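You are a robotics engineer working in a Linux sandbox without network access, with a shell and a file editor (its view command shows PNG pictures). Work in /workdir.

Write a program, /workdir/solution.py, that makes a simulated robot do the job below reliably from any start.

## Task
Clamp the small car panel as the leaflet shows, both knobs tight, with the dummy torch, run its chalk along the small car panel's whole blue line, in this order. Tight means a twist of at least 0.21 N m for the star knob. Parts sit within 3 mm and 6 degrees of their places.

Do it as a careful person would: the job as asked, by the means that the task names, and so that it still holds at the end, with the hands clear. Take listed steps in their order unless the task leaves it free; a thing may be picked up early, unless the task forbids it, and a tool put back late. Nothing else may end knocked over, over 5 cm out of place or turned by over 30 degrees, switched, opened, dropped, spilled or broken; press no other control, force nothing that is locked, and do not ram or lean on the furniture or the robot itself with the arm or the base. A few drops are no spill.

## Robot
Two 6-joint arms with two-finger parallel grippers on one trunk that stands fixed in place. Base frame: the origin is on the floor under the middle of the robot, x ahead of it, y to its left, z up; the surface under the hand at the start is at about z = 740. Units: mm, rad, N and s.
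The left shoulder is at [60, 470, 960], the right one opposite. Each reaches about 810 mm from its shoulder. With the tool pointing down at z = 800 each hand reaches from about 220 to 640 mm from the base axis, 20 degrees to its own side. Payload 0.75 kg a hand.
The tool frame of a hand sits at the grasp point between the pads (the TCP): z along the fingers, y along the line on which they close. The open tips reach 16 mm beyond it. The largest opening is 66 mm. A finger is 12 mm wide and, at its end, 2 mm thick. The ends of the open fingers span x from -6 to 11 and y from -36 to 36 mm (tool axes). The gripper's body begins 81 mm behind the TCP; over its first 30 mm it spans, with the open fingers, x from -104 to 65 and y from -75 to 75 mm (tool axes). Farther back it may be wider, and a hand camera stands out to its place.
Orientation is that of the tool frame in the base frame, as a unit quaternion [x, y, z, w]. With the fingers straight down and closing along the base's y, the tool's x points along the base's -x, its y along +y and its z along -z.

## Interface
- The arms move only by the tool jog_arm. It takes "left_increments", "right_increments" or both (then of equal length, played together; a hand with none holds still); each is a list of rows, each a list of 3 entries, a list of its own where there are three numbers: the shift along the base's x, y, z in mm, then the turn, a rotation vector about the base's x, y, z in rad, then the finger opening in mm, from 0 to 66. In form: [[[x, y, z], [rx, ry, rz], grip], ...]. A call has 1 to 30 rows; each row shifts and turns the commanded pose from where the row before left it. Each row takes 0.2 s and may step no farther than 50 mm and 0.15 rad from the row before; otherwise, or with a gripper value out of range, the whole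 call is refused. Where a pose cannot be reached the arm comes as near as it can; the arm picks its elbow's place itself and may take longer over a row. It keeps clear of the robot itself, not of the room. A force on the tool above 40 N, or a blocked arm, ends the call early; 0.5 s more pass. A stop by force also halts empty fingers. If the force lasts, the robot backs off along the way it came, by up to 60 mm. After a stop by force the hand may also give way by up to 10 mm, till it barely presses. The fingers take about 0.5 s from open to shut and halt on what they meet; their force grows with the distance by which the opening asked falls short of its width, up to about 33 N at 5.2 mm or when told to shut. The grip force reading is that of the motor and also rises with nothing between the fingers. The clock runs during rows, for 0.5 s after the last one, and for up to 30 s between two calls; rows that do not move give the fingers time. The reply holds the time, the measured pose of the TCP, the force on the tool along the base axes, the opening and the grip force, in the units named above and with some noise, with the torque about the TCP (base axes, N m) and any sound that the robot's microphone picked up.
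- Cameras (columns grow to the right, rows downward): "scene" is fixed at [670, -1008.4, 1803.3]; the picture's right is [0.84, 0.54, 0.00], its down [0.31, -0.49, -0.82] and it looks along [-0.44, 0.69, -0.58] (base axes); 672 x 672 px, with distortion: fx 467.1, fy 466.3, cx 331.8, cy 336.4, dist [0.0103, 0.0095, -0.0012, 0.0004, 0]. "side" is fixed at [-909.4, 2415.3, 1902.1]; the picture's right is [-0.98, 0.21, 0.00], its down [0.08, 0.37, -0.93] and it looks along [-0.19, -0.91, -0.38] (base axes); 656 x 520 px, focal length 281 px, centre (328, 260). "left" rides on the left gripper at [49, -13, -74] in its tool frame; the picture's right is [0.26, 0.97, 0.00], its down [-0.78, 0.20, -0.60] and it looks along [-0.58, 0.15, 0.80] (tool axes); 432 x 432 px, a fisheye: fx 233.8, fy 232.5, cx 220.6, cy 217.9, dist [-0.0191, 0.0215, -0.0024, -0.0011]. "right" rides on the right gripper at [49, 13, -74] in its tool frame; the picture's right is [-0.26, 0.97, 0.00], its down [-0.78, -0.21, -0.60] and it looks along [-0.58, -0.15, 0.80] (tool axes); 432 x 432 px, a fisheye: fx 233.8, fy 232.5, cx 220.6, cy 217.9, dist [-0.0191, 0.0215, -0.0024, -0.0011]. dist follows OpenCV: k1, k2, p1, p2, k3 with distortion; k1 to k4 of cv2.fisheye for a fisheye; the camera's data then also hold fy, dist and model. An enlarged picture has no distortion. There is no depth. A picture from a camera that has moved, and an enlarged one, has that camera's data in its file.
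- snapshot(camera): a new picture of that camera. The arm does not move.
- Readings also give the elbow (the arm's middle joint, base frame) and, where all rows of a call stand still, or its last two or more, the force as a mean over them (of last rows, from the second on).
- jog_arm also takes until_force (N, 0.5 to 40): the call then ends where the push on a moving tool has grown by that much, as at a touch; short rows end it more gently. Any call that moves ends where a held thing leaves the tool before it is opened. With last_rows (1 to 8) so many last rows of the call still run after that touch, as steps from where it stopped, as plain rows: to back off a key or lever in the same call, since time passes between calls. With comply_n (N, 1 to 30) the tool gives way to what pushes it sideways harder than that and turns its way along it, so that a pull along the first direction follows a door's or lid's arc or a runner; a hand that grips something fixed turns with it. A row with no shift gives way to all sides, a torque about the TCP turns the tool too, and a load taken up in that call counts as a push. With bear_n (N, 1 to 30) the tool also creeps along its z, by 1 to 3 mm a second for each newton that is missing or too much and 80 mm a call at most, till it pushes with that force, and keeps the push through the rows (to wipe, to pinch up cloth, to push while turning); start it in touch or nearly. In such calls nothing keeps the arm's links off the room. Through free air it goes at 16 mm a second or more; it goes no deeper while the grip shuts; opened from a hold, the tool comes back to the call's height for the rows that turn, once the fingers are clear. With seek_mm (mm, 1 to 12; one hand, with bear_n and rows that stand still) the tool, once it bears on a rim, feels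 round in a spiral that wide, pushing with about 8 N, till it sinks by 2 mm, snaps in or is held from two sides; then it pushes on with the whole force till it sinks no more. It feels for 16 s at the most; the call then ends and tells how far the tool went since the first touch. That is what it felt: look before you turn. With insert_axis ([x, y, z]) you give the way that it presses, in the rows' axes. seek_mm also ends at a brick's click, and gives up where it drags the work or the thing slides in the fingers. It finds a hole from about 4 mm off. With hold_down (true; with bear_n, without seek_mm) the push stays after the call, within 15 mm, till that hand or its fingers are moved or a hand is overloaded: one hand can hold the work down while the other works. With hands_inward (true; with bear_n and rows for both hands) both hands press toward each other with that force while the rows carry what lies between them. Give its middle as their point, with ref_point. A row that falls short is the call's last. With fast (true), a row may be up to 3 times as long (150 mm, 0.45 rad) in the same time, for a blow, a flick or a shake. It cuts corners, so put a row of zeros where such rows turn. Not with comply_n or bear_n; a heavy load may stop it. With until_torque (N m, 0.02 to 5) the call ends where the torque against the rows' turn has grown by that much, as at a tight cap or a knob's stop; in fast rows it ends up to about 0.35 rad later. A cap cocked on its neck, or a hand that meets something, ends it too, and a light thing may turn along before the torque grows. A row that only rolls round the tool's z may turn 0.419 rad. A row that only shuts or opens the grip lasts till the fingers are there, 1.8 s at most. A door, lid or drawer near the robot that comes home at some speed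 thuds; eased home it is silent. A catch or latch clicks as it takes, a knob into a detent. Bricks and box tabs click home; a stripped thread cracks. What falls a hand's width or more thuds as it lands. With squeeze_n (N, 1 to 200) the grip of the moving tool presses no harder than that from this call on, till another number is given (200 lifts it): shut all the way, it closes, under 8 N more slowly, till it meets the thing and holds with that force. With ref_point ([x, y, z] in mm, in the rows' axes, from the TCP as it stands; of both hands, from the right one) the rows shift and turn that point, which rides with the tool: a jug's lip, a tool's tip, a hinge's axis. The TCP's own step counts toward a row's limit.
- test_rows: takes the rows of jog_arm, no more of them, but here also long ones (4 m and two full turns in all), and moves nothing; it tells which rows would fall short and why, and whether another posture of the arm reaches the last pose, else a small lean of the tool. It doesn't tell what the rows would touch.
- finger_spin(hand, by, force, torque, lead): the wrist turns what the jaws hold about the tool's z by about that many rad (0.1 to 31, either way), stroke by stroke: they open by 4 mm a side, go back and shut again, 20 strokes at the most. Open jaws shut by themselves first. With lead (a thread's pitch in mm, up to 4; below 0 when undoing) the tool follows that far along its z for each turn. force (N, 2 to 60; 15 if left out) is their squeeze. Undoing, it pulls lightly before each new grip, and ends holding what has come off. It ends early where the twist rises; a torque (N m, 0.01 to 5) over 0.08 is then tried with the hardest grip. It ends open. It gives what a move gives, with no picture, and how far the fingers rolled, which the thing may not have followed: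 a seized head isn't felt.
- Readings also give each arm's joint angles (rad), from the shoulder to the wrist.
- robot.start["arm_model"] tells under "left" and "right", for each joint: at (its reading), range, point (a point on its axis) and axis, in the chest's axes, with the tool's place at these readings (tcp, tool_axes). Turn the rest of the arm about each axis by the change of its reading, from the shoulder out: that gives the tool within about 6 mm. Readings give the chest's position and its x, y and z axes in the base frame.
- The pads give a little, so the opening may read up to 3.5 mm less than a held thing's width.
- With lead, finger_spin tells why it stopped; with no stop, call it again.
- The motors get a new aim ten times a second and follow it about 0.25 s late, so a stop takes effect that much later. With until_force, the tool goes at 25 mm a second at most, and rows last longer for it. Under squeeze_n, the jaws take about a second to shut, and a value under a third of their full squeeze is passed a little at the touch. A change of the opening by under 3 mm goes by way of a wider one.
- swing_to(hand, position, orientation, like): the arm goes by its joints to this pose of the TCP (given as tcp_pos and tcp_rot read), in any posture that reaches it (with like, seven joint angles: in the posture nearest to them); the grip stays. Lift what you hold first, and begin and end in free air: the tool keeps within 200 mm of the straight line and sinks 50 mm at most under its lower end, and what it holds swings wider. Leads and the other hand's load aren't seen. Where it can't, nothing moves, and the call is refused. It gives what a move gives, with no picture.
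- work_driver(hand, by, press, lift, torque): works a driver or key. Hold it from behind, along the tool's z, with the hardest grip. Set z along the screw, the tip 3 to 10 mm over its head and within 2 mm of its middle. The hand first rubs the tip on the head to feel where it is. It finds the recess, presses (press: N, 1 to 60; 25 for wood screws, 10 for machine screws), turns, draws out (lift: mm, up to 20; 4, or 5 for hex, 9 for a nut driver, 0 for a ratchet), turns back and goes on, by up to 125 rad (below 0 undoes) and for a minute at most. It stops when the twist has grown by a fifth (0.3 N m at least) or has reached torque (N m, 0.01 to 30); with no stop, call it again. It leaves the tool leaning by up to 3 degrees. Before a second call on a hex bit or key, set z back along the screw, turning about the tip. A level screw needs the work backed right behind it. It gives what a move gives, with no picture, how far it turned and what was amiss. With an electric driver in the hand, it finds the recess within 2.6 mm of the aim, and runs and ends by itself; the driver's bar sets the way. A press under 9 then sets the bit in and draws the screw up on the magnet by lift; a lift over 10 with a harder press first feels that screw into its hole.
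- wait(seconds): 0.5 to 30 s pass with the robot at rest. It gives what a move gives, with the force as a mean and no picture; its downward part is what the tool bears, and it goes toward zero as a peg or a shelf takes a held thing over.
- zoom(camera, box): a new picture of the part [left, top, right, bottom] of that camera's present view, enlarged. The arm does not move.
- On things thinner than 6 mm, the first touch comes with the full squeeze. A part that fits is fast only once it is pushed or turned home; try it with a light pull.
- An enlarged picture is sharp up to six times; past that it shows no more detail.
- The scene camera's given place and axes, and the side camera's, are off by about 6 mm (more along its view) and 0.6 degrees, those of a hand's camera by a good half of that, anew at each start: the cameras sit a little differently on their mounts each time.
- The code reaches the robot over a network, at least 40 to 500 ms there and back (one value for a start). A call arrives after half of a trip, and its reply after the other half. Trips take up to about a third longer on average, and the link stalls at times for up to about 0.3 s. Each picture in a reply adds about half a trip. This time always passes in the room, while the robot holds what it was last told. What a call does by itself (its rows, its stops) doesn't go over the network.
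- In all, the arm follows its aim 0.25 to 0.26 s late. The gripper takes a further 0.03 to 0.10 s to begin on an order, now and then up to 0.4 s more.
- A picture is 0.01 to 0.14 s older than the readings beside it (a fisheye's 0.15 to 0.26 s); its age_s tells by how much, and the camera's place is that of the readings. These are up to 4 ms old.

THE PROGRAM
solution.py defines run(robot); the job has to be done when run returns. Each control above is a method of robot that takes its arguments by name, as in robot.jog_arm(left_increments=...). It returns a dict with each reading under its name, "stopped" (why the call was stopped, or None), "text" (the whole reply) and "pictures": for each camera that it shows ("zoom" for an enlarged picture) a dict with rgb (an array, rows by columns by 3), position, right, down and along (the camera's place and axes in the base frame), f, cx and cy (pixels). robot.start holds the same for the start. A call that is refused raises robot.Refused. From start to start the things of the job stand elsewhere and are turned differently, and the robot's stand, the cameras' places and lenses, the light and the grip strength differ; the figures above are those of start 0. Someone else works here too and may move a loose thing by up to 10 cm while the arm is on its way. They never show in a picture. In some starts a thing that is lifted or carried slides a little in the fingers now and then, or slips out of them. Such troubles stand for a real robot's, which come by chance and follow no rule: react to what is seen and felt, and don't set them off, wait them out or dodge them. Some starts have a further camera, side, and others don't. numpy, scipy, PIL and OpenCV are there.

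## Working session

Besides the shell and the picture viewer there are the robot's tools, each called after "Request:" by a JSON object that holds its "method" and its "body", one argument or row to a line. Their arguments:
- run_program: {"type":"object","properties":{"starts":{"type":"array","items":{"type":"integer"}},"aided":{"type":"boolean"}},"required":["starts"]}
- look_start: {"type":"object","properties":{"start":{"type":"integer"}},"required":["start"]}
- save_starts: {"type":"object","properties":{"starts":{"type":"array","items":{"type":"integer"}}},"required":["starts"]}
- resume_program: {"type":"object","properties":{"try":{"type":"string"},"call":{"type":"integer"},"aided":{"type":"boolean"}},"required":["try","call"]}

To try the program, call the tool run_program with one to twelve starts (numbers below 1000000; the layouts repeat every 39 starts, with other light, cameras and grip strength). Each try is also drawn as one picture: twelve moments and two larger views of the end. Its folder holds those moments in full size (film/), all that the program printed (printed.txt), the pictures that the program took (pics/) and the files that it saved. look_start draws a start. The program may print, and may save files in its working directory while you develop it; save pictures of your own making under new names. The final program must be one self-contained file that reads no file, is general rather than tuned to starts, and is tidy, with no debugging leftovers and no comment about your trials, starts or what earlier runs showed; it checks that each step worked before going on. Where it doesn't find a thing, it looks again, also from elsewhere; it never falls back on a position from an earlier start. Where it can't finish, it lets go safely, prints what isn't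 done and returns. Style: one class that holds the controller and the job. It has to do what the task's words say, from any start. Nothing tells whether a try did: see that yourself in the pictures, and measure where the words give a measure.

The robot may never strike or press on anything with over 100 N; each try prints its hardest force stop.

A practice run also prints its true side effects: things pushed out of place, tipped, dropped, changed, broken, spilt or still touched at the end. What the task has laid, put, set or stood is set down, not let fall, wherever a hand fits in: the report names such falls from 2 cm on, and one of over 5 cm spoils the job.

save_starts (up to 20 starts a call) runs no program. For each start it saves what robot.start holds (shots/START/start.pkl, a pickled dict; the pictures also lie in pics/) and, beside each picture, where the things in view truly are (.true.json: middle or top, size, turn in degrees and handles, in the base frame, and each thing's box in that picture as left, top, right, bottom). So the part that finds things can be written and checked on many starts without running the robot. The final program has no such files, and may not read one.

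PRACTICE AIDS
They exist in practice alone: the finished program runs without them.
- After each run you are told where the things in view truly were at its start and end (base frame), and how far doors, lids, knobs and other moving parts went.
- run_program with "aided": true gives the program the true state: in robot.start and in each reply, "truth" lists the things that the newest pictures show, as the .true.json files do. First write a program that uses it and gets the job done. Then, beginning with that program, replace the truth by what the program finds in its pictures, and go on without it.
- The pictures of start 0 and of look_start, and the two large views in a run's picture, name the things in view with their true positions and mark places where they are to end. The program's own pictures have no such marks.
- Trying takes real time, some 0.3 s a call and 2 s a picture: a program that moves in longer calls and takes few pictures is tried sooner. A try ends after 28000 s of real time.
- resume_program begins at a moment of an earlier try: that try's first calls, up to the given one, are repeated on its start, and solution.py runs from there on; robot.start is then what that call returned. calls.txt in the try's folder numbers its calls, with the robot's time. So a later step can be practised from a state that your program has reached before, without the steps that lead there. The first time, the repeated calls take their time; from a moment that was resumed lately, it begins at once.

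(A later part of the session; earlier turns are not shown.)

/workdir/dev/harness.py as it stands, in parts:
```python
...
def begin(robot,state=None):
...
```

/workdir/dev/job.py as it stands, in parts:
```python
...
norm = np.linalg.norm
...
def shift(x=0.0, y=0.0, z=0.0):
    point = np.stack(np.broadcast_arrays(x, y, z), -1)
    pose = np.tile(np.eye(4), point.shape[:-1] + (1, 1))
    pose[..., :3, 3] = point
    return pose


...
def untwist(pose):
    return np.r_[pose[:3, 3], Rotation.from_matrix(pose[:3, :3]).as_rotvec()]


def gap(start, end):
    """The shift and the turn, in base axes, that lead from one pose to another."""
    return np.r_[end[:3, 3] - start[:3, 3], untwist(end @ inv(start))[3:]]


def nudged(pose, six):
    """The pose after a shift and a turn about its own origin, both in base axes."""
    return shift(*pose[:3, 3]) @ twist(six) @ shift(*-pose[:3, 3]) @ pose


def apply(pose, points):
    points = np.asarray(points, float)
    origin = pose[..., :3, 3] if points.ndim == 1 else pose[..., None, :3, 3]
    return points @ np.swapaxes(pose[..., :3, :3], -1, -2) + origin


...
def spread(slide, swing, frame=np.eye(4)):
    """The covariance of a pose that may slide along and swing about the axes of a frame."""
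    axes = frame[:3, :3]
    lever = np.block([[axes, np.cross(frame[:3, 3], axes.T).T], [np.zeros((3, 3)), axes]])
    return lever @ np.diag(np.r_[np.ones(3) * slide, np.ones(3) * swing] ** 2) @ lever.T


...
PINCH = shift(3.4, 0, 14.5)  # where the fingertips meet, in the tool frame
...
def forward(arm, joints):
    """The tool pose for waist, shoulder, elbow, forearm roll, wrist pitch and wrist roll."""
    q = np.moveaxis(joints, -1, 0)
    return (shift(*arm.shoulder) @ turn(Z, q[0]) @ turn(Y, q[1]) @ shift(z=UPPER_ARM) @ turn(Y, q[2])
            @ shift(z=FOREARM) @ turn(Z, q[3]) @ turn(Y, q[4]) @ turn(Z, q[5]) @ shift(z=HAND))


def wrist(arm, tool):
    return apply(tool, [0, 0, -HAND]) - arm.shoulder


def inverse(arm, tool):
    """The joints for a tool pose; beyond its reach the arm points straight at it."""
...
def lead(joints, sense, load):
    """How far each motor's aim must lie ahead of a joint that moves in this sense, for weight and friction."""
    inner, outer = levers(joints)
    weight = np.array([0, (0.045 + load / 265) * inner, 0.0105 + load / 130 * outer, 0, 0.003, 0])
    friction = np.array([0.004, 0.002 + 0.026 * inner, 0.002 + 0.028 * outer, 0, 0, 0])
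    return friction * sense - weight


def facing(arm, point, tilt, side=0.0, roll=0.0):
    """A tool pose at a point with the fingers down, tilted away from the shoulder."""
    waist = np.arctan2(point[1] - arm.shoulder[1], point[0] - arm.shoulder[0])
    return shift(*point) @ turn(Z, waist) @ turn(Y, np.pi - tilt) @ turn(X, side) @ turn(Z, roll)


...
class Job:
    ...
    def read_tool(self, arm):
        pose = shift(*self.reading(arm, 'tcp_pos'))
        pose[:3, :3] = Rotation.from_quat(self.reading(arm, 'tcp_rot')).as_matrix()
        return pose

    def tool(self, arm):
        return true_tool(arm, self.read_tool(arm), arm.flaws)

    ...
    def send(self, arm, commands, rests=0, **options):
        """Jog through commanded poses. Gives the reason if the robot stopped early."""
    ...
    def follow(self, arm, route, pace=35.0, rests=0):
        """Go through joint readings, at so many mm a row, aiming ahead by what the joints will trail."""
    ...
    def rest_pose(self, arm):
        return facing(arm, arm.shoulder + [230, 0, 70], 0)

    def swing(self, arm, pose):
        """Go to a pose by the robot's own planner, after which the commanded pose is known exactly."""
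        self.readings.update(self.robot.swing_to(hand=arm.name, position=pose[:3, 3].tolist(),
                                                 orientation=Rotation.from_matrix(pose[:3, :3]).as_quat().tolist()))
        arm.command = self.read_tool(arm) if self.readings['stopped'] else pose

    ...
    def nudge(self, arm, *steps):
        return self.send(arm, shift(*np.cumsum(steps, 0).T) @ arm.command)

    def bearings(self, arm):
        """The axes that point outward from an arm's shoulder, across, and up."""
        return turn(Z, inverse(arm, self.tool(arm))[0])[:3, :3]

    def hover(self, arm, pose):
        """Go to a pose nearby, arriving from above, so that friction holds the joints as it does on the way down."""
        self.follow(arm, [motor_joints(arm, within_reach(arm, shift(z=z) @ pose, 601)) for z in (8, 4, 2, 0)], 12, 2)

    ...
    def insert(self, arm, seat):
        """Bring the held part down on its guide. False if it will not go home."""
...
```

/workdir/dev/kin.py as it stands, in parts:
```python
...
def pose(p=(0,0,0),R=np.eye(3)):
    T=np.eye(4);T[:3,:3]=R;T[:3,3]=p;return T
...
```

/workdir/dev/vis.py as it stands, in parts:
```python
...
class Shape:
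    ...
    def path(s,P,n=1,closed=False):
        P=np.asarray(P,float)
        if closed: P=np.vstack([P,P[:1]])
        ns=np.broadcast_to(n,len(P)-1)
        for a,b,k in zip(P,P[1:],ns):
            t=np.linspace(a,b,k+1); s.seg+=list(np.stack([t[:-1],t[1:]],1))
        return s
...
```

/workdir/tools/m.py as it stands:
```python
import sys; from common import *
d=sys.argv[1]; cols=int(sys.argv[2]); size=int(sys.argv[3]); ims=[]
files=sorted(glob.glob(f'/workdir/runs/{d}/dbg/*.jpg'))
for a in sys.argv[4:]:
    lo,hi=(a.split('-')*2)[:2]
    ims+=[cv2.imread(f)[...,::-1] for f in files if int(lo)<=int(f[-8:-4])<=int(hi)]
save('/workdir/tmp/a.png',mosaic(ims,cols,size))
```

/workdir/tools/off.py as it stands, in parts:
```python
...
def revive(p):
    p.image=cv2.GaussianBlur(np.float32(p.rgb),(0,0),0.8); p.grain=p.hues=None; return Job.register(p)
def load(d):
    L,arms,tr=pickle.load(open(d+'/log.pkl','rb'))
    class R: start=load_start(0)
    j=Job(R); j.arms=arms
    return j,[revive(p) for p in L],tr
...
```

```bash
cd /workdir && awk '$1>=446 && $1<=513' runs/020_start0/log.txt | cut -c1-110; python3 tools/m.py 020_start0 3 400 450-470
```

```text
446 572 gripped 23.3 [-0.6  0.4 -0.1  1.1  1.6 -0.2]
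448 574 held strap 0.66 [ 0.1  0.4  0.4  1.1  0.3 -0.1] w 23.3
448 574 route 4.1 8 [310.  40. 945.] [540. 115. 945.] [540. 115. 859.]
452 583 held strap 0.71 [-0.1  0.  -0.1 -0.5 -0.2  0.1] w 23.3
452 583 jig 0.57 [-0.8  0.2  1.6 -1.1  1.2 -0.8]
455 586 held strap 0.74 [-0.1 -0.1  0.1 -0.2  0.1 -0.1] w 23.3
455 586 jig 0.61 [ 0.1 -0.9  0.3  0.3 -0.2  0.1]
455 586   lower [  2.9  -0.9 -12.8] [0. 0.] [0.7 0.4 0.2]
456 587   lower [ 4.9 -0.9 -4.5] [-1.3 -5.9] [-8.2 -0.2 -1.1]
457 588   lower [ 2.2 -1.  -4.3] [-1.8 -6.1] [-8.1 -1.4 -1.6]
458 589   lower [ 0.7 -1.2 -4.3] [-0.7 -3.2] [-9.1 -0.1 -1.2]
459 590   lower [ 0.7 -1.2 -4.2] [ 1.  -0.3] [-9.3  0.2 -0.1]
460 591   lower [ 0.1 -1.2 -3.9] [-1.1 -0.5] [-8.  -0.2 -1.7]
461 592   lower [-0.  -1.  -3.9] [-0.2 -0.4] [-2.1  0.2 -1.3]
462 592   lower [ 0.  -0.9 -4.7] [0.2 0.3] [-8.9  1.7 -0.9]
463 593   lower [-0.2  0.5 -4.6] [-0.5  0.2] [-5.9 -0.3 -1.6]
464 594   lower [-0.2  0.8 -2.9] [-0.1  0.9] [-6.7  0.2 -1.2]
465 595   lower [-2.2  0.8 -3.4] [1.1 3.9] [-1.5  0.4 -0.1]
466 596   lower [-2.7  0.8 -1.9] [7.2 5. ] [ 5.5 -0.9  6.1]
467 599   lower [-2.6  0.9 -2. ] [3.6 5.1] [-1.7 -0.1  2.5]
468 602   lower [-1.7  0.6 -2.1] [4.3 5.2] [-3.5 -0.6  3.2]
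470 602 held strap 0.77 [ 0.   0.  -0.  -0.1 -0.   0.1] w 23.3
470 602 jig 0.75 [-1.6 -1.   1.7  0.8  0.   0.8]
470 602 inserted strap [ 0.5  2.6 32.2 -0.4 -1.2 -0.9]
473 605 held strap 0.76 [ 0.1 -0.  -0.1 -0.  -0.1 -0. ] w 23.3
473 605 jig 0.73 [ 0.1 -0.2  0.1  0.2 -0.   0.2]
473 605   lower [  1.5   0.1 -12.3] [0. 0.] [-0.1  0.  -0.9]
474 606   lower [  1.2   0.4 -10. ] [1.2 0.3] [-0.6  0.3  0.3]
475 607   lower [ 2.6  0.2 -4.4] [ 0.4 -3. ] [-5.2  0.1 -0.5]
476 608   lower [ 2.6  0.5 -2. ] [-1.5 -5.4] [-8.7  0.4 -2.2]
477 609   lower [ 0.8  0.3 -2. ] [ 0.1 -5.4] [-9.1  0.1 -0.8]
478 610   lower [-1.   0.2 -0.4] [ 0.9 -3.5] [-8.6  0.6  0. ]
478 610   lower [ -1.3   0.  -29.2] [0. 0.] [-8.6  0.6  0. ]
479 611   lower [ -3.5  -0.  -28.6] [5.8 3.6] [ 4.6 -0.7  5.8]
480 614   lower [ -3.5   0.1 -28.7] [2.5 3.7] [-0.5  0.1  2.5]
481 615   lower [ -2.9   0.1 -28.6] [6.4 7.6] [6.1 0.1 6.4]
482 618   lower [ -1.5   0.2 -28.7] [3.8 7.7] [-2.2  0.7  3.8]
483 619   lower [ -1.6   0.1 -28.6] [ 8.4 11.7] [ 4.1 -0.6  8.4]
484 622   lower [ -1.3   0.2 -28.7] [ 4.4 11.8] [-3.5 -0.4  4.4]
485 623   lower [ -1.    0.2 -28.5] [ 9.9 15.6] [ 3.6 -0.3  9.9]
486 626   lower [ -0.9   0.2 -28.5] [ 8.4 15.7] [-1.7 -0.5  8.4]
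487 629   lower [ -0.2   0.4 -28.6] [ 6.2 15.8] [-2.7 -1.   6.2]
489 629 held strap 0.76 [-0.1 -0.   0.1 -0.   0.   0.1] w 23.3
489 629 jig 0.74 [-0.5 -0.2 -0.5 -0.   0.  -0.2]
489 629 inserted strap [ 0.2  0.1 32.1  1.1 -0.7 -0.5]
492 632 held strap 0.76 [ 0.1  0.  -0.1  0.  -0.1 -0. ] w 23.3
492 632 jig 0.74 [ 0.3 -0.   0.5  0.1 -0.   0.2]
492 632   lower [  2.3   0.9 -11.1] [0. 0.] [ 0.9 -0.6  0.3]
493 633   lower [ 3.   0.8 -7.4] [-1.3 -1.3] [-3.  -0.5 -1. ]
494 634   lower [ 2.   0.7 -4. ] [-2.7 -4.3] [-8.8  0.3 -2.4]
495 635   lower [ 1.2  0.8 -4. ] [-0.6 -3.7] [-8.4 -0.  -0.9]
496 636   lower [ 0.2  0.8 -3.9] [-0.1 -3.1] [-9.2 -0.7 -1. ]
497 637   lower [ 0.1  0.8 -2. ] [-1.2 -1. ] [-8.   0.6 -2.1]
498 638   lower [-0.3  0.9 -2. ] [0.4 0. ] [-9.   0.1 -0.6]
499 639   lower [-0.5  0.9 -2. ] [0.6 0. ] [-8.4 -0.1 -0.3]
500 640   lower [-1.2  1.1 -1.2] [ 0.2 -0.8] [-7.2 -0.4 -0.7]
501 640   lower [-1.5  0.7  0. ] [ 1.8 -2. ] [ 2.  -0.2  1. ]
501 640   lower [ -1.8   0.6 -28.8] [0. 0.] [ 2.  -0.2  1. ]
502 641   lower [ -2.2   0.5 -28.6] [4.  3.9] [ 5.6 -1.6  5. ]
503 644   lower [ -0.   -0.3 -28.8] [-1.  4.] [-6.6 -0.5  0. ]
504 645   lower [ -0.2  -0.5 -28.8] [1. 8.] [-6.4 -0.6  2. ]
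505 646   lower [ -2.7  -0.7 -28.6] [ 3.1 10. ] [-2.   0.5  4.1]
506 647   lower [ -3.4  -0.9 -28.5] [ 8.9 14. ] [ 4.  -1.4  9.9]
507 650   lower [ -3.   -0.9 -28.6] [ 3.2 14.1] [-4.4 -0.7  4.2]
508 651   lower [ -3.2  -0.9 -28.5] [ 8.7 18.1] [5.8 0.4 9.7]
509 654   lower [ -2.7  -0.6 -28.4] [ 7.4 18. ] [-0.6 -1.3  8.4]
510 657   lower [ -2.5  -0.8 -28.4] [ 7.6 18. ] [-2.4 -1.   8.6]
511 660   lower [ -2.2  -0.8 -28.4] [ 6.9 18. ] [-0.5 -1.6  7.9]
513 660 held strap 0.77 [-0.1 -0.   0.1  0.   0.1  0.1] w 23.3
513 660 jig 0.75 [-0.1 -0.1 -0.8 -0.2 -0.  -0.2]
513 660 inserted strap [ 0.5  1.9 32.3  1.4 -0.7 -0.7]
```

View /workdir/tmp/a.png

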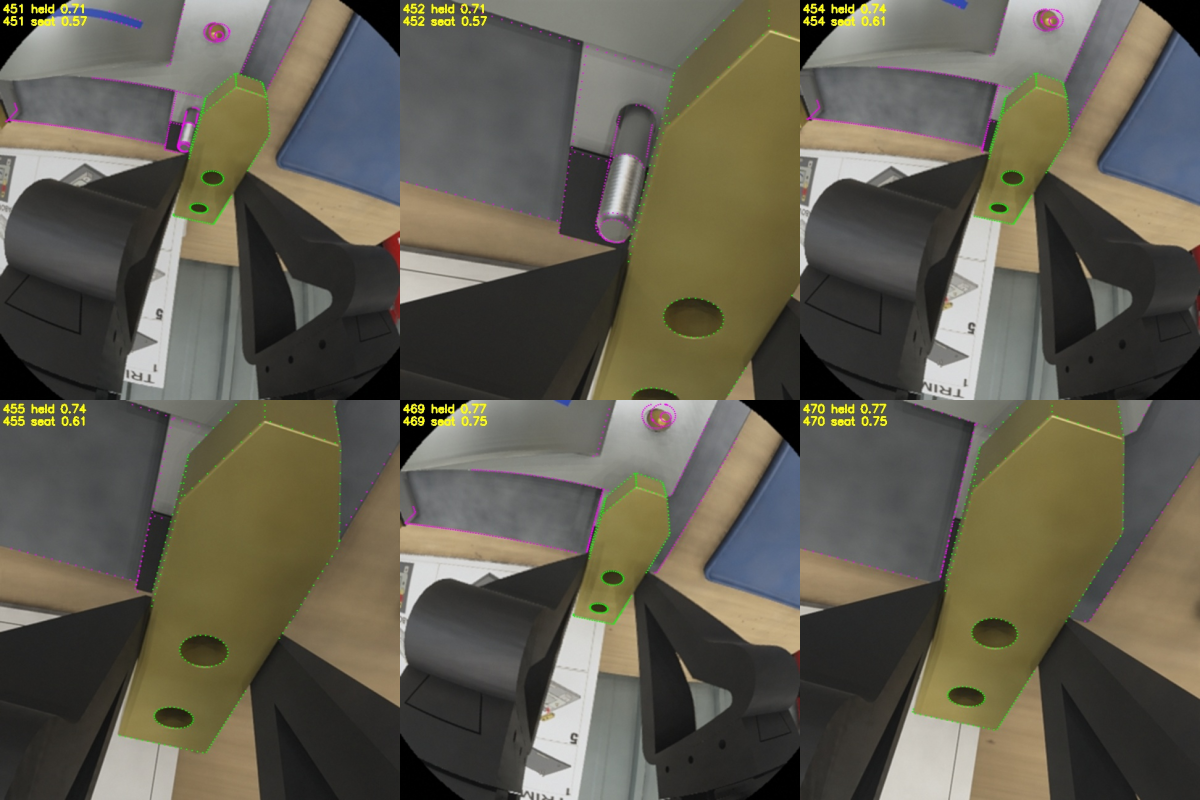

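```bash
cd /workdir && cat > solution.py <<'E'
import sys; sys.path.insert(0,'/workdir/dev')
from harness import *
def run(robot):
    j=begin(robot); arm=j.arms[0]; rng=np.random.default_rng(0)
    for a in j.arms[::-1]: j.swing(a,j.rest_pose(a))
    P=PINCH[:3,3]
    for pt,tilt in (((400,300,790),0.2),((553,100,830),0.3),((600,20,830),0.55)):
        base=facing(arm,pt,tilt); print('R',norm(wrist(arm,base)))
        j.follow(arm,[inverse(arm,shift(z=30)@base)]); j.hover(arm,base); ax=j.bearings(arm)
        for mode in 'full','trans':
            for t in range(5):
                goal=apply(base,P)+rng.uniform(-3,3,3); out=[]
                for it in range(3):
                    miss=goal-apply(j.tool(arm),P); out.append(miss@ax)
                    end=shift(*miss)@arm.command
                    q=inverse(arm,end); band=lead(q,1,0)-lead(q,-1,0)
                    back=forward(arm,q-1.3*band)
                    if mode=='trans': back=shift(*(wrist(arm,back)-wrist(arm,end)))@end
                    g=gap(back,end)
                    j.send(arm,[back,back,nudged(back,0.6*g),nudged(back,0.87*g),end])
                out.append((goal-apply(j.tool(arm),P))@ax)
                print(mode,*out,(inverse(arm,j.read_tool(arm))-inverse(arm,arm.command))*1000)
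            o=[]
            for k in range(4):
                j.nudge(arm,[0,0,-4]); goal=goal-[0,0,4]; o.append((goal-apply(j.tool(arm),P))@ax)
            print('  down',*o); j.hover(arm,base)
E
```

```text
(no output)
```

Request:
{"method": "run_program", "body": {
  "starts": [0,2]
}}

```text
start 0: the program ran to its end; ended at 206 s after 128 calls; force stops 0; side effects: none; picture: runs/021_start0/film.png
truly, at the start (base frame, mm): trim jig middle [505.0, -5.0, 777.0], turned -94.0 degrees; jig rail middle [409.0, 393.0, 756.0], turned -90.0 degrees; locating pin middle [411.0, 263.0, 763.0], turned 70.0 degrees; jig rail middle [408.0, 318.0, 756.0], turned -90.0 degrees; locating pin middle [335.0, 198.0, 763.0], turned -71.0 degrees; small car panel middle [556.0, 322.0, 771.0], turned -90.0 degrees; jig strap middle [396.0, -266.0, 751.0], turned 17.0 degrees; jig strap middle [315.0, 37.0, 746.0], turned 146.0 degrees; thrust collar middle [313.0, -321.0, 744.0], turned 66.0 degrees; thrust collar middle [511.0, -417.0, 744.0], turned -10.0 degrees; star knob middle [519.0, -294.0, 756.0], turned -26.0 degrees; star knob middle [582.0, -387.0, 752.0], turned 77.0 degrees; dummy torch middle [581.0, -318.0, 810.0], turned -90.0 degrees; blue clamp tray middle [497.0, -277.0, 772.0], turned -90.0 degrees; blue panel tray middle [456.0, 322.0, 749.0], turned -90.0 degrees
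truly, at the end (base frame, mm): trim jig middle [505.0, -5.0, 777.0], turned -94.0 degrees; jig rail middle [409.0, 393.0, 756.0], turned -90.0 degrees; locating pin middle [431.0, 251.0, 750.0], turned 59.0 degrees; jig rail middle [408.0, 318.0, 756.0], turned -90.0 degrees; locating pin middle [335.0, 198.0, 763.0], turned -71.0 degrees; small car panel middle [556.0, 322.0, 771.0], turned -90.0 degrees; jig strap middle [396.0, -266.0, 751.0], turned 17.0 degrees; jig strap middle [315.0, 37.0, 746.0], turned 146.0 degrees; thrust collar middle [313.0, -321.0, 744.0], turned 66.0 degrees; thrust collar middle [511.0, -417.0, 744.0], turned -10.0 degrees; star knob middle [519.0, -294.0, 756.0], turned -26.0 degrees; star knob middle [582.0, -387.0, 752.0], turned 77.0 degrees; dummy torch middle [581.0, -318.0, 810.0], turned -90.0 degrees; jig leaflet middle [758.0, -100.0, 873.0], turned -86.0 degrees; blue panel tray middle [456.0, 322.0, 749.0], turned -90.0 degrees; blue clamp tray middle [497.0, -277.0, 772.0], turned -90.0 degrees

start 2: the program ran to its end; ended at 230 s after 128 calls; force stops 0; side effects: none; picture: runs/021_start2/film.png
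truly, at the start (base frame, mm): trim jig middle [532.0, 37.0, 777.0], turned -93.0 degrees; jig rail middle [439.0, 423.0, 756.0], turned -92.0 degrees; locating pin middle [300.0, 164.0, 758.0], turned -24.0 degrees; jig rail middle [437.0, 348.0, 756.0], turned -92.0 degrees; locating pin middle [334.0, 144.0, 758.0], turned -34.0 degrees; small car panel middle [585.0, 349.0, 771.0], turned -92.0 degrees; jig strap middle [645.0, -275.0, 746.0], turned -11.0 degrees; jig strap middle [334.0, -365.0, 746.0], turned -135.0 degrees; thrust collar middle [564.0, -210.0, 749.0], turned -121.0 degrees; thrust collar middle [507.0, -166.0, 749.0], turned -71.0 degrees; star knob middle [336.0, -9.0, 751.0], turned 1.0 degrees; star knob middle [488.0, -225.0, 756.0], turned -5.0 degrees; dummy torch middle [554.0, -274.0, 810.0], turned -90.0 degrees; blue clamp tray middle [470.0, -235.0, 772.0], turned -90.0 degrees; blue panel tray middle [485.0, 351.0, 749.0], turned -92.0 degrees
truly, at the end (base frame, mm): trim jig middle [532.0, 37.0, 777.0], turned -93.0 degrees; jig rail middle [439.0, 423.0, 756.0], turned -92.0 degrees; locating pin middle [300.0, 164.0, 758.0], turned -24.0 degrees; jig rail middle [437.0, 348.0, 756.0], turned -92.0 degrees; locating pin middle [334.0, 144.0, 758.0], turned -34.0 degrees; small car panel middle [585.0, 349.0, 771.0], turned -92.0 degrees; jig strap middle [334.0, -365.0, 746.0], turned -135.0 degrees; star knob middle [336.0, -9.0, 751.0], turned 1.0 degrees; star knob middle [488.0, -225.0, 756.0], turned -5.0 degrees; dummy torch middle [554.0, -274.0, 810.0], turned -90.0 degrees; jig leaflet middle [821.0, 107.0, 873.0], turned -99.0 degrees; blue clamp tray middle [470.0, -235.0, 772.0], turned -90.0 degrees;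 black hose middle [408.0, -595.0, 744.0]; blue panel tray middle [485.0, 351.0, 749.0], turned -92.0 degrees; black plug middle [543.0, -545.0, 749.0], turned -90.0 degrees; black plug middle [543.0, -645.0, 749.0], turned -90.0 degrees
```

```bash
cd /workdir; cat runs/021*/log.txt
```

```text
R 341.3306638958082
full [ 0.3 -0.1 -2.6] [ 0.1  2.6 -0.4] [-0.8 -0.7  0.1] [ 1.  -0.2 -0.4] [-2.6  3.   5.6 -5.3 -4.3  6.3]
full [-3.8  1.1  4.9] [-0.8  0.5 -0.4] [-0.4 -1.3  0.1] [1.1 0.3 1.1] [-2.7  5.6  4.9 -0.3 -5.8 -0.1]
full [ 4.5  1.5 -1.1] [-0.6  0.9  0.7] [-0.4 -0.6 -1.1] [1.5 0.2 0.3] [-2.5  4.4  5.4 -5.8 -3.7  4.8]
full [ 3.   1.6 -3. ] [ 0.1 -0.1  0. ] [-0.3 -1.1  0.5] [ 0.   0.3 -0.4] [-1.1  5.3  4.4 -1.9 -2.9  2.3]
full [ 1.7 -4.1  4. ] [-0.9  0.5  0.4] [ 1.3  0.1 -0.9] [-1.5 -0.4 -0.5] [-2.3  3.1  3.6 -0.3 -3.8  4.2]
  down [-0.6 -0.6 -1.1] [-0.8 -0.3 -1. ] [-0.9 -0.4 -4.6] [-1.  -0.4 -8.2]
trans [-3.1  1.2 -1. ] [-1.6  0.6  1. ] [ 1.3  0.5 -0.2] [-0.6 -0.2 -0.3] [-4.   3.2  1.4 -2.2  2.1  2.4]
trans [ 1.3 -2.2 -3.4] [ 0.6 -0.2  0.1] [0.3 0.2 0.5] [-0.2 -0.  -0.6] [-4.   1.4  4.3 -2.4  1.   2.6]
trans [-1.8  0.9  3.1] [-0.4 -0.7 -0. ] [ 0.7 -0.7  0.3] [-1.1  0.7 -0.2] [-1.9  3.5  0.8 -3.3  2.5  5.5]
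trans [2.3 0.5 1.9] [ 1.8  0.6 -0.3] [ 0.1 -0.4 -0. ] [-0.  -0.3 -0.1] [-1.6 -1.9  8.2 -3.4  0.5  5.7]
trans [ 1.1  2.3 -2.2] [-1.4 -0.3  0. ] [ 0.1 -0.4 -0.6] [-0.4  0.7  0.1] [-1.8  0.4  1.4 -2.8  4.9  3.1]
  down [0.2 0.8 1.1] [0.1 0.7 1.3] [0.1 0.7 1.2] [0.4 0.5 1.1]
R 560.5984674432304
full [5.  0.4 0.1] [-1.9  4.2 -0.7] [0.5 0.6 0.4] [-0.3  0.9 -0.9] [-5.1  2.9 14.9 -3.5 -3.4  1.6]
full [-0.6  1.6  0.2] [-0.2 -0.2 -0.8] [-0.8 -0.1  0.6] [ 1.9 -0.4  0.3] [-4.6 -0.5 21.3 -1.4 -5.8  1.2]
full [-0.5  0.5  4. ] [-1.6  0.2  0.5] [ 0.9 -0.6 -0.4] [ 0.1  0.5 -0.7] [-5.4 -1.8 22.5  0.3 -9.5 -0.3]
full [ 0.7 -1.5 -4.4] [2.4 0.2 4.1] [-2.6  0.1 -3.6] [ 0.3 -0.5  0.1] [ -4.2  -1.6  24.7  -2.9 -12.7   4.8]
full [ 2.3 -0.7  0.5] [-0.9 -0.5 -0.5] [0.6 0.2 1.9] [ 0.2  0.  -1.3] [-3.7 -0.1 21.6 -3.  -9.1  0.9]
  down [ 0.7 -0.8 -2.5] [ 0.4 -1.  -2.1] [ 0.5 -0.8 -2.8] [ 0.4 -1.2 -1.3]
trans [ 5.7 -0.5  2.1] [-0.4  6.3 -0.4] [0.3 0.1 0.1] [ 0.  -1.   1.5] [-3.   2.7 20.1 -2.2 -6.   0.5]
trans [-6.  -1.   2.5] [-1.  -1.  -1.4] [ 1.4 -0.6  0.6] [ 0.2  1.2 -0.2] [ -1.8  -3.   28.6  -4.2 -11.3   2.7]
trans [ 0.8  1.9 -4.5] [-0.7  0.6  0.1] [-0.2  0.7 -1.2] [-0.6 -0.5  0.9] [-4.3  2.5 17.2 -0.3 -6.6 -1.5]
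trans [ 2.5 -3.6  3.2] [ 0.6 -0.7  1.3] [-1.   0.1 -2.7] [0.5 0.3 1.1] [-3.3  2.8 15.1 -1.5 -3.  -0.1]
trans [ 2.4  2.3 -1.3] [0.2 0.9 0.5] [ 0.2 -0.2 -0.7] [ 0.6 -0.3 -0.4] [-3.8 -2.7 23.9 -1.2 -6.2 -0.7]
  down [ 0.3 -0.5 -0.7] [-0.2 -0.5 -0.6] [ 0.9 -0.6 -0.8] [ 1.  -0.5  0. ]
R 599.8102404923603
full [ 6.1 -0.8  4.2] [ -9.3   3.2 -45.3] [ 8.6  0.3 43.7] [ -9.    0.1 -48.2] [  -4.  -110.5  117.6   -2.1  -50.8    1.7]
full [ -8.6   1.2 -44.8] [ 8.8  0.9 47. ] [-10.2  -1.3 -59.8] [ 2.9 -1.  50.6] [ -1.2  -4.3  18.5  -5.9 -25.2   0.8]
full [-1.3  0.5 48.8] [5.9 1.7 6. ] [1.7 0.2 7.3] [-0.9 -0.5  1.5] [ -3.5  -8.8  63.5  -3.1 -29.6   4.3]
full [-0.1 -2.3  4.9] [2.2 0.4 0.3] [ -6.2   0.2 -30.5] [ 4.6 -1.  25. ] [ -4.2 -10.5  50.8   1.9 -18.4  -0.5]
full [ 4.9  1.8 22.4] [0.2 0.9 0.8] [ -3.7   0.2 -10.4] [ 4.8 -0.5 10.9] [ -4.5 -17.   65.6  -0.2 -20.7  -0.4]
  down [ 3.7 -0.7  9.2] [ 3.9 -0.8  9.1] [ 3.1 -1.   7. ] [ 3.6 -1.1  7. ]
trans [ 3.9 -0.8  9.9] [ -1.8   6.9 -17.4] [ 4.5  0.8 22.8] [-12.7   1.  -92.7] [  -8.3 -158.   106.2    6.2  -37.7  -10. ]
trans [ -9.7   2.3 -94.1] [ 4.  -1.8 60. ] [ 4.9 -0.1 23. ] [ -8.7   0.6 -60.6] [  -5.7 -160.7  175.9    2.5  -76.    -5.4]
trans [-11.   -0.8 -60.5] [ 2.1 -0.8 52. ] [ 7.2 -1.7  9.4] [ -4.9   1.8 -27.4] [ -4.9 -62.6  73.6   3.8 -24.6  -6.6]
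trans [ -6.1   2.4 -27.9] [ 4.7  1.  27.5] [0.8 0.1 1.2] [ -5.1   0.  -23.7] [ -6.7 -45.9  54.3   5.  -15.5  -9.4]
trans [ -0.3  -0.8 -23.6] [-0.8 -0.8 -4.2] [ 2.6 -1.2 15.4] [ -7.3   0.7 -37.2] [ -5.  -77.8  46.9   5.2 -15.5  -8.2]
  down [ -7.2   0.8 -36.4] [ -7.3   0.7 -37.2] [ -6.8   0.7 -34.5] [ -6.4   0.7 -34.3]
R 341.56870020986054
full [-0.1 -0.9 -2.5] [-0.7  3.3 -1.2] [-0.2 -0.1  0.3] [ 0.3 -0.5 -0.5] [-4.9  4.3 -0.2  5.6  1.1 -8. ]
full [-4.5  0.8  4.8] [0.6 0.5 0.9] [-0.7 -0.1 -1.4] [ 0.5 -0.4  0.7] [-2.2  3.4  2.4 -5.6 -1.5  8.2]
full [ 3.9  0.8 -1.5] [-0.4  0.  -0.2] [ 0.2 -0.1 -0.3] [ 0.5  0.3 -0. ] [-3.2  0.2  5.4 -3.6 -3.2  3.6]
full [ 2.1  1.7 -3.3] [-0.5 -0.1  0.9] [-0.7 -0.3 -0.6] [ 1.6 -0.2  0.7] [-3.6  2.9  6.1  5.1 -5.7 -2.4]
full [ 3.2 -4.6  5.1] [-0.7 -0.1 -0.2] [0.  0.7 0.1] [-0.2  0.3 -0.1] [-3.5  4.3  1.7 -4.4 -1.7  3.9]
  down [-0.1 -0.6 -0.1] [-0.5 -0.4 -0.6] [ 0.1 -0.5 -0.4] [-1.4 -0.2 -2.4]
trans [-3.7  1.4 -0.6] [-0.2  1.7 -0.3] [-0.5 -0.3 -0.2] [-0.1  0.2  0.6] [-2.9  4.3 -0.5 -1.6  3.   1.7]
trans [ 1.8 -1.8 -2.5] [-0.3 -0.2 -0.2] [ 0.7  0.1 -0. ] [-0.2  0.8 -0.4] [-5.4  1.1  2.   0.5  1.7 -2.6]
trans [-1.8  1.7  3.3] [ 0.5 -0.3  0.1] [-0.3 -0.1 -0. ] [-0.4  0.1 -0.1] [-4.4  2.1 -0.5 -1.   5.2 -0.3]
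trans [ 3.  -0.1  2. ] [ 1.  -0.2  0.5] [-0.5 -0.4 -0. ] [ 0.1 -0.4 -0.4] [-1.7  0.2  3.8 -1.2  0.9  2.5]
trans [ 1.2  2.2 -2.5] [ 0.6 -0.1  0.4] [-0.3  0.5 -0.2] [-0.1 -0.4 -0.4] [-2.5  0.2  2.2  2.6  4.8 -1.5]
  down [ 0.1 -0.3  0.1] [ 0.3 -0.4 -0.5] [ 0.2 -0.3 -3.8] [-0.  -0.4 -7.6]
R 560.8388351826845
full [ 3.1  1.3 -1.4] [-0.   3.6  0. ] [-0.6 -0.1  0. ] [ 0.7  0.5 -0.6] [-4.6 -0.2 18.3  0.1 -6.9  0.4]
full [0.4 1.2 0.5] [0.1 0.8 0.2] [ 0.2 -1.1  0.8] [-0.6  0.6 -0.9] [-5.5  1.5 14.8  1.9 -4.6  3.2]
full [-3.   1.5  2.8] [0.7 0.  1.2] [-0.1  1.1 -1.5] [-0.1  0.1  0.4] [-7.3 -0.8 19.9  1.1 -7.8 -2.7]
full [ 0.5 -1.9 -3.3] [ 0.4 -1.5  1.1] [-0.5 -0.5  0.1] [-0.   1.   0.1] [-5.9  3.5 15.9  1.6 -5.9  0.9]
full [1.9 0.7 0.6] [ 0.1 -0.4 -1.7] [ 0.8 -0.4  0.3] [ 0.   0.8 -0.3] [-5.4 -3.7 23.9 -0.1 -7.2 -2.3]
  down [-0.4  0.1  0. ] [-0.6 -0.   0.2] [-0.1  0.  -0.8] [-0.2  0.  -0.4]
trans [4.6 0.6 0.5] [ 0.6  3.9 -0.5] [0.6 0.1 1.3] [-0.2  0.4 -0.3] [ -2.6  -4.1  26.4  -5.5 -10.5   2.7]
trans [-6.2  0.4  0.7] [-0.2  0.5 -0.6] [ 0.3 -0.3 -0.4] [ 0.  -0.2  0.2] [ -3.5  -5.9  27.7  -2.2 -11.2   0.5]
trans [ 0.6  0.6 -4.2] [0.3 0.9 0.4] [-0.7  0.4  0.5] [-0.2 -0.5 -0.3] [-4.4 -1.3 20.  -2.9 -6.2  1.8]
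trans [ 2.9 -3.6  2. ] [ 0.7 -0.7  0.9] [-0.7 -0.3 -0.1] [0.6 0.  0.8] [-3.   1.1 19.9 -2.4 -4.2  1. ]
trans [ 2.5  2.1 -1.6] [ 0.4  0.5 -1.5] [ 0.2  0.1 -0.4] [-0.5 -1.   0.9] [-2.6 -2.5 24.  -1.7 -6.6  1.1]
  down [-0.3 -0.8  0.2] [ 0.1 -0.8  0.6] [ 0.2 -0.9  1.5] [ 0.6 -0.8  1.5]
R 600.040828027398
full [ 4.5 -0.  -0.8] [0.3 3.  3.9] [ 0.2  0.2 -1.9] [1.4 0.4 4.2] [ -6.5 -38.5 115.8   1.9 -47.   -2.6]
full [1.9 1.5 7.7] [0.9 0.2 0.1] [ 0.2 -0.5 -0.7] [-1.2 -0.7 -1.3] [ -4.  -36.2 106.2  -2.3 -44.6   1.2]
full [-5.4  0.8 -3.2] [-1.4  1.1 -1.5] [-0.6  0.4 -1.7] [ 2.9 -0.8  6.5] [ -5.8  -7.   55.    1.2 -10.9  -0.5]
full [ 3.6 -2.6  9.9] [-0.8  0.4 -1.3] [ 0.4 -0.9  0.7] [-0.5  0.   2.2] [ -5.3 -43.5 137.3   1.9 -67.4   1.3]
full [-0.3  2.8 -0.3] [ 0.8 -1.2 -2.9] [-1.4  1.3 -3.3] [-0.7  0.7 -2.1] [ -7.3 -27.6  79.1   5.5 -28.9  -3.8]
  down [-0.7  0.8 -1.3] [-0.5  0.5 -1.4] [-0.4  0.5 -1.6] [1.  0.3 2.3]
trans [4.  0.4 8.2] [1.5 6.6 1.3] [ 0.5 -0.4  2.4] [-1.4 -0.1 -2.8] [ -5.4 -67.5 169.9   2.7 -76.6  -5.7]
trans [ 1.6  1.1 -4.2] [2.2 0.4 2.3] [-0.2  0.1 -7.1] [1.6 0.7 2.4] [ -7.1 -54.6 133.2   3.3 -46.   -6.4]
trans [-0.8 -0.8  2.6] [ 1.  -0.  -0.5] [-0.9 -0.2  1.1] [-0.1  0.  -0.4] [ -6.9 -64.7 154.3   3.7 -57.2  -8.3]
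trans [-1.3  0.7 -0.8] [ 0.5 -0.3 -0. ] [ 0.3  0.1 -0.2] [-0.7  0.2  0.6] [ -7.2 -67.7 160.6   4.7 -57.8  -6.9]
trans [ 4.  -0.7  0.7] [ 1.  -0.6 -1.9] [ 1.9  0.9 -3.6] [ 0.8 -0.1  0.1] [ -6.9 -50.9 111.8   2.4 -37.4  -7.3]
  down [-0.2 -0.4 -3.9] [ 0.7 -0.5  0.1] [ 0.1 -0.4 -1.3] [ 2.5 -0.5  8. ]
```

```bash
cd /workdir && cat > tools/blk.py <<'E'
import sys,re,glob,numpy as np
for d in sorted(glob.glob(f'/workdir/runs/{sys.argv[1]}_*')):
    print('###',d); held=False; prev=None; show=0
    for l in open(d+'/log.txt'):
        if 'plan' in l: kind=l.split()[4]; held=False
        if ' jig ' in l: held=True
        if 'inserted' in l: print('   ',l.strip()); prev=None; show=0
        if 'lower' in l and held:
            v=[np.array(x.split(),float) for x in re.findall(r'\[([^\]]*)\]',l)]
            s='%s %s m%s f%s'%(l.split()[0],kind,v[0],v[1])
            if v[1][0]>3 and v[1][1]>1.5 and v[0][2]<-4.5 and kind in sys.argv[2:]:
                if not show: print(' ',prev)
                print('B',s); show=1
            elif show: print(' ',s); show=0
            prev=s
E
python3 tools/blk.py 020 rail strap collar pin panel | grep -v inserted | head -120
```

```text
### /workdir/runs/020_start0
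  165 rail m[ -0.8  -0.  -45.4] f[2.9 2.1]
B 166 rail m[ -0.8  -0.3 -43. ] f[4.2 3.8]
  167 rail m[ -0.5  -0.4 -38.5] f[ 1.3 -0.8]
  167 rail m[ -0.5  -0.4 -38.5] f[ 1.3 -0.8]
B 168 rail m[ -0.7  -0.4 -38.4] f[4.  3.1]
  169 rail m[ -0.5  -0.4 -34.8] f[ 1.7 -0.6]
  169 rail m[ -0.5  -0.4 -34.8] f[ 1.7 -0.6]
B 170 rail m[ -0.5  -0.4 -34.8] f[4.  3.4]
B 171 rail m[ -0.9  -0.5 -34.4] f[6.9 6.9]
B 172 rail m[ -0.9  -1.  -31.7] f[7.9 4.2]
B 173 rail m[ -0.9  -0.9 -31.4] f[7.3 3.9]
B 174 rail m[ -0.9  -0.9 -31.1] f[6.8 3.5]
  249 pin m[ 0.   0.4 -7.8] f[5.3 1.4]
B 250 pin m[-0.   0.5 -7.4] f[6.6 5. ]
  251 pin m[ 0.3  0.5 -6.6] f[2.6 4.2]
  251 pin m[ 0.3  0.5 -6.6] f[2.6 4.2]
B 252 pin m[ 0.2  0.5 -6.5] f[4.1 8.1]
B 253 pin m[ 0.4  0.7 -5.7] f[5.  7.3]
B 254 pin m[ 0.5  1.  -4.9] f[4.7 6.5]
  255 pin m[ 0.9  1.2 -4.4] f[3.6 6. ]
  478 strap m[ -1.3   0.  -29.2] f[0. 0.]
B 479 strap m[ -3.5  -0.  -28.6] f[5.8 3.6]
  480 strap m[ -3.5   0.1 -28.7] f[2.5 3.7]
  480 strap m[ -3.5   0.1 -28.7] f[2.5 3.7]
B 481 strap m[ -2.9   0.1 -28.6] f[6.4 7.6]
B 482 strap m[ -1.5   0.2 -28.7] f[3.8 7.7]
B 483 strap m[ -1.6   0.1 -28.6] f[ 8.4 11.7]
B 484 strap m[ -1.3   0.2 -28.7] f[ 4.4 11.8]
B 485 strap m[ -1.    0.2 -28.5] f[ 9.9 15.6]
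B 486 strap m[ -0.9   0.2 -28.5] f[ 8.4 15.7]
B 487 strap m[ -0.2   0.4 -28.6] f[ 6.2 15.8]
  501 strap m[ -1.8   0.6 -28.8] f[0. 0.]
B 502 strap m[ -2.2   0.5 -28.6] f[4.  3.9]
  503 strap m[ -0.   -0.3 -28.8] f[-1.  4.]
  504 strap m[ -0.2  -0.5 -28.8] f[1. 8.]
B 505 strap m[ -2.7  -0.7 -28.6] f[ 3.1 10. ]
B 506 strap m[ -3.4  -0.9 -28.5] f[ 8.9 14. ]
B 507 strap m[ -3.   -0.9 -28.6] f[ 3.2 14.1]
B 508 strap m[ -3.2  -0.9 -28.5] f[ 8.7 18.1]
B 509 strap m[ -2.7  -0.6 -28.4] f[ 7.4 18. ]
B 510 strap m[ -2.5  -0.8 -28.4] f[ 7.6 18. ]
B 511 strap m[ -2.2  -0.8 -28.4] f[ 6.9 18. ]
  522 strap m[ -1.5   0.5 -29.3] f[0. 0.]
B 523 strap m[ -2.1   0.3 -28.9] f[5.6 3.7]
B 524 strap m[ -2.1   0.4 -28.9] f[3.4 3.8]
B 525 strap m[ -2.2   0.4 -28.9] f[6.7 7.8]
B 526 strap m[ -1.9   0.4 -28.8] f[4.3 7.8]
B 527 strap m[  0.3   0.3 -28.9] f[3.6 7.8]
B 528 strap m[  0.3   0.3 -28.8] f[ 5.2 11.7]
B 529 strap m[  0.1   0.1 -28.8] f[ 6.7 11.7]
B 530 strap m[ -1.8   0.1 -28.7] f[ 6.7 11.7]
  546 strap m[ -2.1  -0.6 -28.8] f[2.8 8. ]
B 547 strap m[ -2.   -0.6 -28.8] f[ 5.2 12. ]
B 548 strap m[ -2.   -0.6 -28.7] f[ 3.3 12. ]
B 549 strap m[ -2.   -0.5 -28.7] f[ 5.8 16. ]
B 550 strap m[ -0.6  -0.5 -28.8] f[ 3.2 16.1]
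B 551 strap m[ -0.6  -0.6 -28.6] f[ 7.2 19.9]
B 552 strap m[ -0.8  -0.7 -28.6] f[ 7.3 19.9]
B 553 strap m[ -0.8  -0.7 -28.7] f[ 5.5 20. ]
B 554 strap m[ -0.7  -0.8 -28.7] f[ 5.2 20. ]
B 555 strap m[ -0.9  -0.7 -28.6] f[ 8.6 23.9]
### /workdir/runs/020_start11
  96 rail m[  0.4  -0.3 -43.6] f[1.8 1.9]
B 97 rail m[  0.3  -0.1 -41.8] f[3.1 4.1]
  98 rail m[  0.4  -0.4 -35.9] f[-0.6 -1.8]
  99 rail m[  0.4  -0.4 -35.4] f[2.4 1.7]
B 100 rail m[  0.1  -0.5 -32.7] f[3.9 3. ]
  101 rail m[  0.5  -0.2 -27.6] f[ 0.3 -2.2]
  102 rail m[  0.3  -0.1 -27.5] f[2.6 1.7]
B 103 rail m[  0.5  -0.3 -24. ] f[3.2 2.1]
B 104 rail m[  0.4  -0.3 -20.9] f[4.4 3. ]
  105 rail m[  0.4  -0.2 -17.3] f[ 1.9 -0.6]
  105 rail m[  0.4  -0.2 -17.3] f[ 1.9 -0.6]
B 106 rail m[  0.3  -0.5 -16.8] f[4.3 2.9]
B 107 rail m[  0.5  -0.3 -11.6] f[4.2 1.6]
  108 rail m[ 0.8 -0.2 -6.9] f[4.8 0.9]
  153 rail m[  0.   -1.4 -42.6] f[2.6 7.2]
B 154 rail m[ -0.2  -1.3 -42.3] f[ 6.4 10.9]
B 155 rail m[ -0.4  -1.1 -41.7] f[ 6.3 10.4]
B 156 rail m[ -0.4  -1.1 -41.4] f[ 6.  10.1]
B 157 rail m[ -0.3  -1.2 -41.2] f[6.7 9.9]
B 158 rail m[ -0.3  -1.2 -41.1] f[4.9 9.8]
B 159 rail m[ -0.4  -1.2 -41. ] f[ 7.4 13.7]
B 160 rail m[ -0.2  -1.2 -40.9] f[ 8.3 13.6]
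  265 pin m[-0.6  0.5 -5.2] f[2.3 1.9]
B 266 pin m[-1.6  0.1 -5.1] f[6.  4.7]
  310 panel m[-0.7 -1.  -5.6] f[0. 0.]
B 311 panel m[-1.2 -0.8 -5.3] f[5.5 2.7]
### /workdir/runs/020_start2
  185 rail m[-1.3 -0.  -6.2] f[0.9 3. ]
B 186 rail m[-1.3  0.  -6.1] f[3.5 5.9]
  505 strap m[ -0.9  -1.1 -11.9] f[1.3 2.7]
B 506 strap m[ -1.   -1.1 -10.7] f[5.8 4.9]
  507 strap m[-0.1 -1.5 -5.6] f[-0.5 -0.2]
  651 collar m[ -1.1   0.5 -17.4] f[0. 0.]
B 652 collar m[ -2.2   0.3 -17.2] f[3.9 3.8]
  653 collar m[ -2.4   0.2 -17.2] f[2.4 3.8]
  653 collar m[ -2.4   0.2 -17.2] f[2.4 3.8]
B 654 collar m[ -2.5   0.3 -17.2] f[5.6 7.7]
B 655 collar m[ -2.3   0.4 -17.2] f[3.4 7.7]
B 656 collar m[ -2.2   0.5 -17.2] f[ 5.5 11.6]
B 657 collar m[ -2.    0.4 -17.1] f[ 3.7 11.5]
B 658 collar m[ -1.9   0.5 -17. ] f[ 7.  15.4]
B 659 collar m[ -1.    0.6 -17. ] f[ 5.3 15.4]
B 660 collar m[ -0.1   0.6 -16.9] f[ 6.3 15.3]
  670 collar m[ -0.4  -0.1 -17.3] f[0. 0.]
B 671 collar m[ -2.   -0.3 -17.4] f[4.5 4. ]
  672 collar m[ -1.6  -3.1 -11.7] f[ 0.  -1.6]
```

```bash
cd /workdir && cat > tools/ins.py <<'E'
from off import *
import re
def lp(f):
    d=pickle.load(open(f,'rb')); d['pictures']=[revive(p) for p in d['pictures']]; return d
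def cases(pat):
    for d in sorted(glob.glob(f'/workdir/runs/{pat}')):
        jig0=pickle.load(open(d+'/mark_survey.pkl','rb'))[1]['jig']; first=None
        for l in open(d+'/log.txt'):
            w=l.split()
            if 'plan' in l: first=None; kind=w[4]; tilt=w[8]
            if len(w)>3 and w[2]=='jig' and int(w[0])>61:
                if first is None: first=int(w[0])-1
                last=int(w[0])-1
            if len(w)>3 and w[2]=='inspect' and first:
                yield Bag(d=d,jig0=jig0,kind=kind,tilt=tilt,n=first,first=lp(f'{d}/dbg/{first:04d}_seat.pkl'),last=lp(f'{d}/dbg/{last:04d}_seat.pkl'),ins=f'{d}/dbg/{int(w[0])-1:04d}')
def hole_miss(c,jig):
    p=c.last['pictures'][0]; arm=p.arm; f=SEATS[c.kind]
    h=apply(inv(jig)@p.pose@inv(arm.mount)@arm.in_hand,[0,f.hole,0])
    return h-[np.sign(h[0])*f.place[0],f.place[1]+f.hole,f.place[2]]
if __name__=='__main__':
  for c in cases(sys.argv[1]):
    P=c.first['pictures']; arm=P[0].arm; tool=P[0].pose@inv(arm.mount); f=SEATS[c.kind]
    h=apply(inv(c.jig0)@tool@arm.in_hand,[0,f.hole,0]); mouth=np.array([np.sign(h[0])*f.place[0],f.place[1]+f.hole,f.entry])
    scr=[(SHAPES[c.kind],tool@arm.in_hand)]+[(SHAPES[t.kind],c.jig0@t.seat) for t in c.first['things'] if t.seat is not None]
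    s=fit(P,SHAPES['jig'],c.jig0,spread(3,0.012,shift(*mouth)),np.geomspace(4,0.3,6),scr)
    v=apply(inv(c.jig0),P[0].pose[:3,3])-mouth
    print(c.d[-3:],c.n,'%-6s'%c.kind,arm.name[0],'view',(v/norm(v)).round(1),'| survey',hole_miss(c,c.jig0).round(1),'| used',hole_miss(c,c.first['sight'].pose).round(1),'| jigonly',hole_miss(c,s.pose).round(1),round(s.score,2),(untwist(inv(c.jig0)@s.pose)[3:]*1000).round())
E
python3 tools/ins.py '020_*'
```

```text
rt0 77 rail   l view [ 0.3 -0.8  0.6] | survey [-0.4 -0.4 -0.1] | used [-0.8  0.  -0.9] | jigonly [-0.8  0.  -0.9] 0.73 [-11. -15.  -2.]
rt0 149 rail   r view [-0.3 -0.7  0.6] | survey [-0.9 -0.3  0.9] | used [-0.4 -0.5 -0.2] | jigonly [ 0.5  0.4 -1.4] 0.82 [-5. -8. -2.]
rt0 217 pin    l view [-0.2  0.1  1. ] | survey [ 1.6  0.7 -1.6] | used [-0.   2.1 -0.6] | jigonly [ 0.5  0.8 -0.3] 0.8 [-19.   2.   5.]
rt0 317 pin    r view [-0.1  0.1  1. ] | survey [-3.6 -0.4  2.1] | used [-3.5 -0.2  2.2] | jigonly [-3.8 -0.5  1.8] 0.72 [ 3. -8. -1.]
rt0 365 panel  l view [-0.8 -0.1  0.6] | survey [ 2.7  1.4 -0. ] | used [ 4.1  1.  -0.6] | jigonly [ 2.5  0.9 -0.5] 0.84 [-4. -1.  3.]
rt0 406 strap  r view [-0.4 -0.6  0.7] | survey [-0.  -0.2  0.8] | used [ 0.1 -0.4  0.3] | jigonly [-0.3 -1.2  0.5] 0.71 [1. 1. 3.]
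t11 78 rail   l view [-0.2 -0.4  0.9] | survey [ 0.3  0.1 -0.6] | used [ 0.2  0.3 -1.2] | jigonly [ 0.2  0.3 -1.2] 0.75 [-0.  3.  1.]
t11 139 rail   l view [0.3 0.1 0.9] | survey [ 0.1  0.1 -0.9] | used [ 0.5 -0.4 -0.8] | jigonly [ 0.1 -0.8 -1.7] 0.82 [ 6.  3. -0.]
t11 201 pin    l view [ 0.1 -0.2  1. ] | survey [-0.4  0.9  0.6] | used [-0.2  1.2  1.6] | jigonly [0.1 1.  0.6] 0.85 [-2.  2.  5.]
t11 244 pin    r view [-0.4  0.5  0.8] | survey [ 0.1 -1.7  2.5] | used [-0.8 -1.8  2. ] | jigonly [-0.1 -1.8  1.3] 0.66 [ 6. -2. -4.]
t11 292 panel  l view [0.8 0.1 0.6] | survey [-0.5  0.   0.2] | used [-0.  -1.1  2.1] | jigonly [-1.7  1.1  1.1] 0.83 [10. -6. -2.]
t11 333 strap  l view [0.1 0.6 0.8] | survey [-0.1 -0.3 -0.3] | used [-0.4 -0.5 -1.5] | jigonly [-0.6 -0.2 -0.9] 0.55 [15. -7.  5.]
t11 386 strap  r view [ 0.  -0.1  1. ] | survey [ 1.  -0.6  0.7] | used [ 0.5 -0.3 -0.5] | jigonly [ 0.6 -0.3 -1. ] 0.73 [ 6.  6. -4.]
t11 436 collar r view [0.1 0.6 0.8] | survey [0.3 0.3 1.1] | used [-0.   0.9  0.4] | jigonly [-0.3  0.8 -0.2] 0.62 [-1.  1.  1.]
t11 509 collar l view [-0.1  0.5  0.9] | survey [0.4 0.5 0.1] | used [ 0.6  0.2 -0.4] | jigonly [0.1 1.2 1. ] 0.65 [ 6. -8.  1.]
rt2 77 rail   l view [ 0.2 -0.8  0.6] | survey [-0.1 -1.3 -1.9] | used [ 0.1 -0.5 -1.8] | jigonly [ 0.1 -0.5 -1.8] 0.76 [4. 4. 0.]
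rt2 156 rail   r view [-0.3 -0.8  0.5] | survey [-1.8  0.7  0.1] | used [-0.9  0.8 -0.6] | jigonly [ 0.4  1.9 -2.2] 0.78 [-9. -8. -6.]
rt2 233 pin    l view [-0.1  0.1  1. ] | survey [-1.7 -3.6 -3.3] | used [-2.8 -0.7 -1.4] | jigonly [-2.  -2.5 -1.8] 0.82 [-4. -8.  1.]
rt2 302 pin    r view [-0.2 -0.6  0.7] | survey [-2.8 -0.7  0.8] | used [-0.3 -0.5 -0.5] | jigonly [-1.2  0.  -0.2] 0.75 [0. 2. 5.]
rt2 364 panel  l view [-0.8 -0.1  0.6] | survey [ 1.5 -0.7 -0.9] | used [1.6 0.4 0.4] | jigonly [1.8 0.6 0.5] 0.85 [-7.  5. -2.]
rt2 417 strap  r view [-0.  -0.9  0.5] | survey [-2.6 -0.7  0.5] | used [-0.5  0.1 -0.7] | jigonly [-0.6 -1.1 -0.6] 0.74 [-6.  3.  5.]
rt2 490 strap  l view [-0.  -0.7  0.7] | survey [ 0.7 -2.3 -1.1] | used [-0.3  0.8 -2.3] | jigonly [ 0.4 -1.  -0.9] 0.75 [-2.  2. -0.]
rt2 537 collar r view [ 0.2 -0.6  0.8] | survey [-2.1 -1.1  0.2] | used [-0.7 -0.2  0.7] | jigonly [-1.1 -1.2  1.3] 0.66 [ -3. -13.  -9.]
rt2 609 collar l view [ 0.2 -0.7  0.7] | survey [-0.1 -2.1 -0.5] | used [-1.2  0.4 -0.2] | jigonly [-0.  -1.5  0.8] 0.73 [-5. -1. -1.]
```

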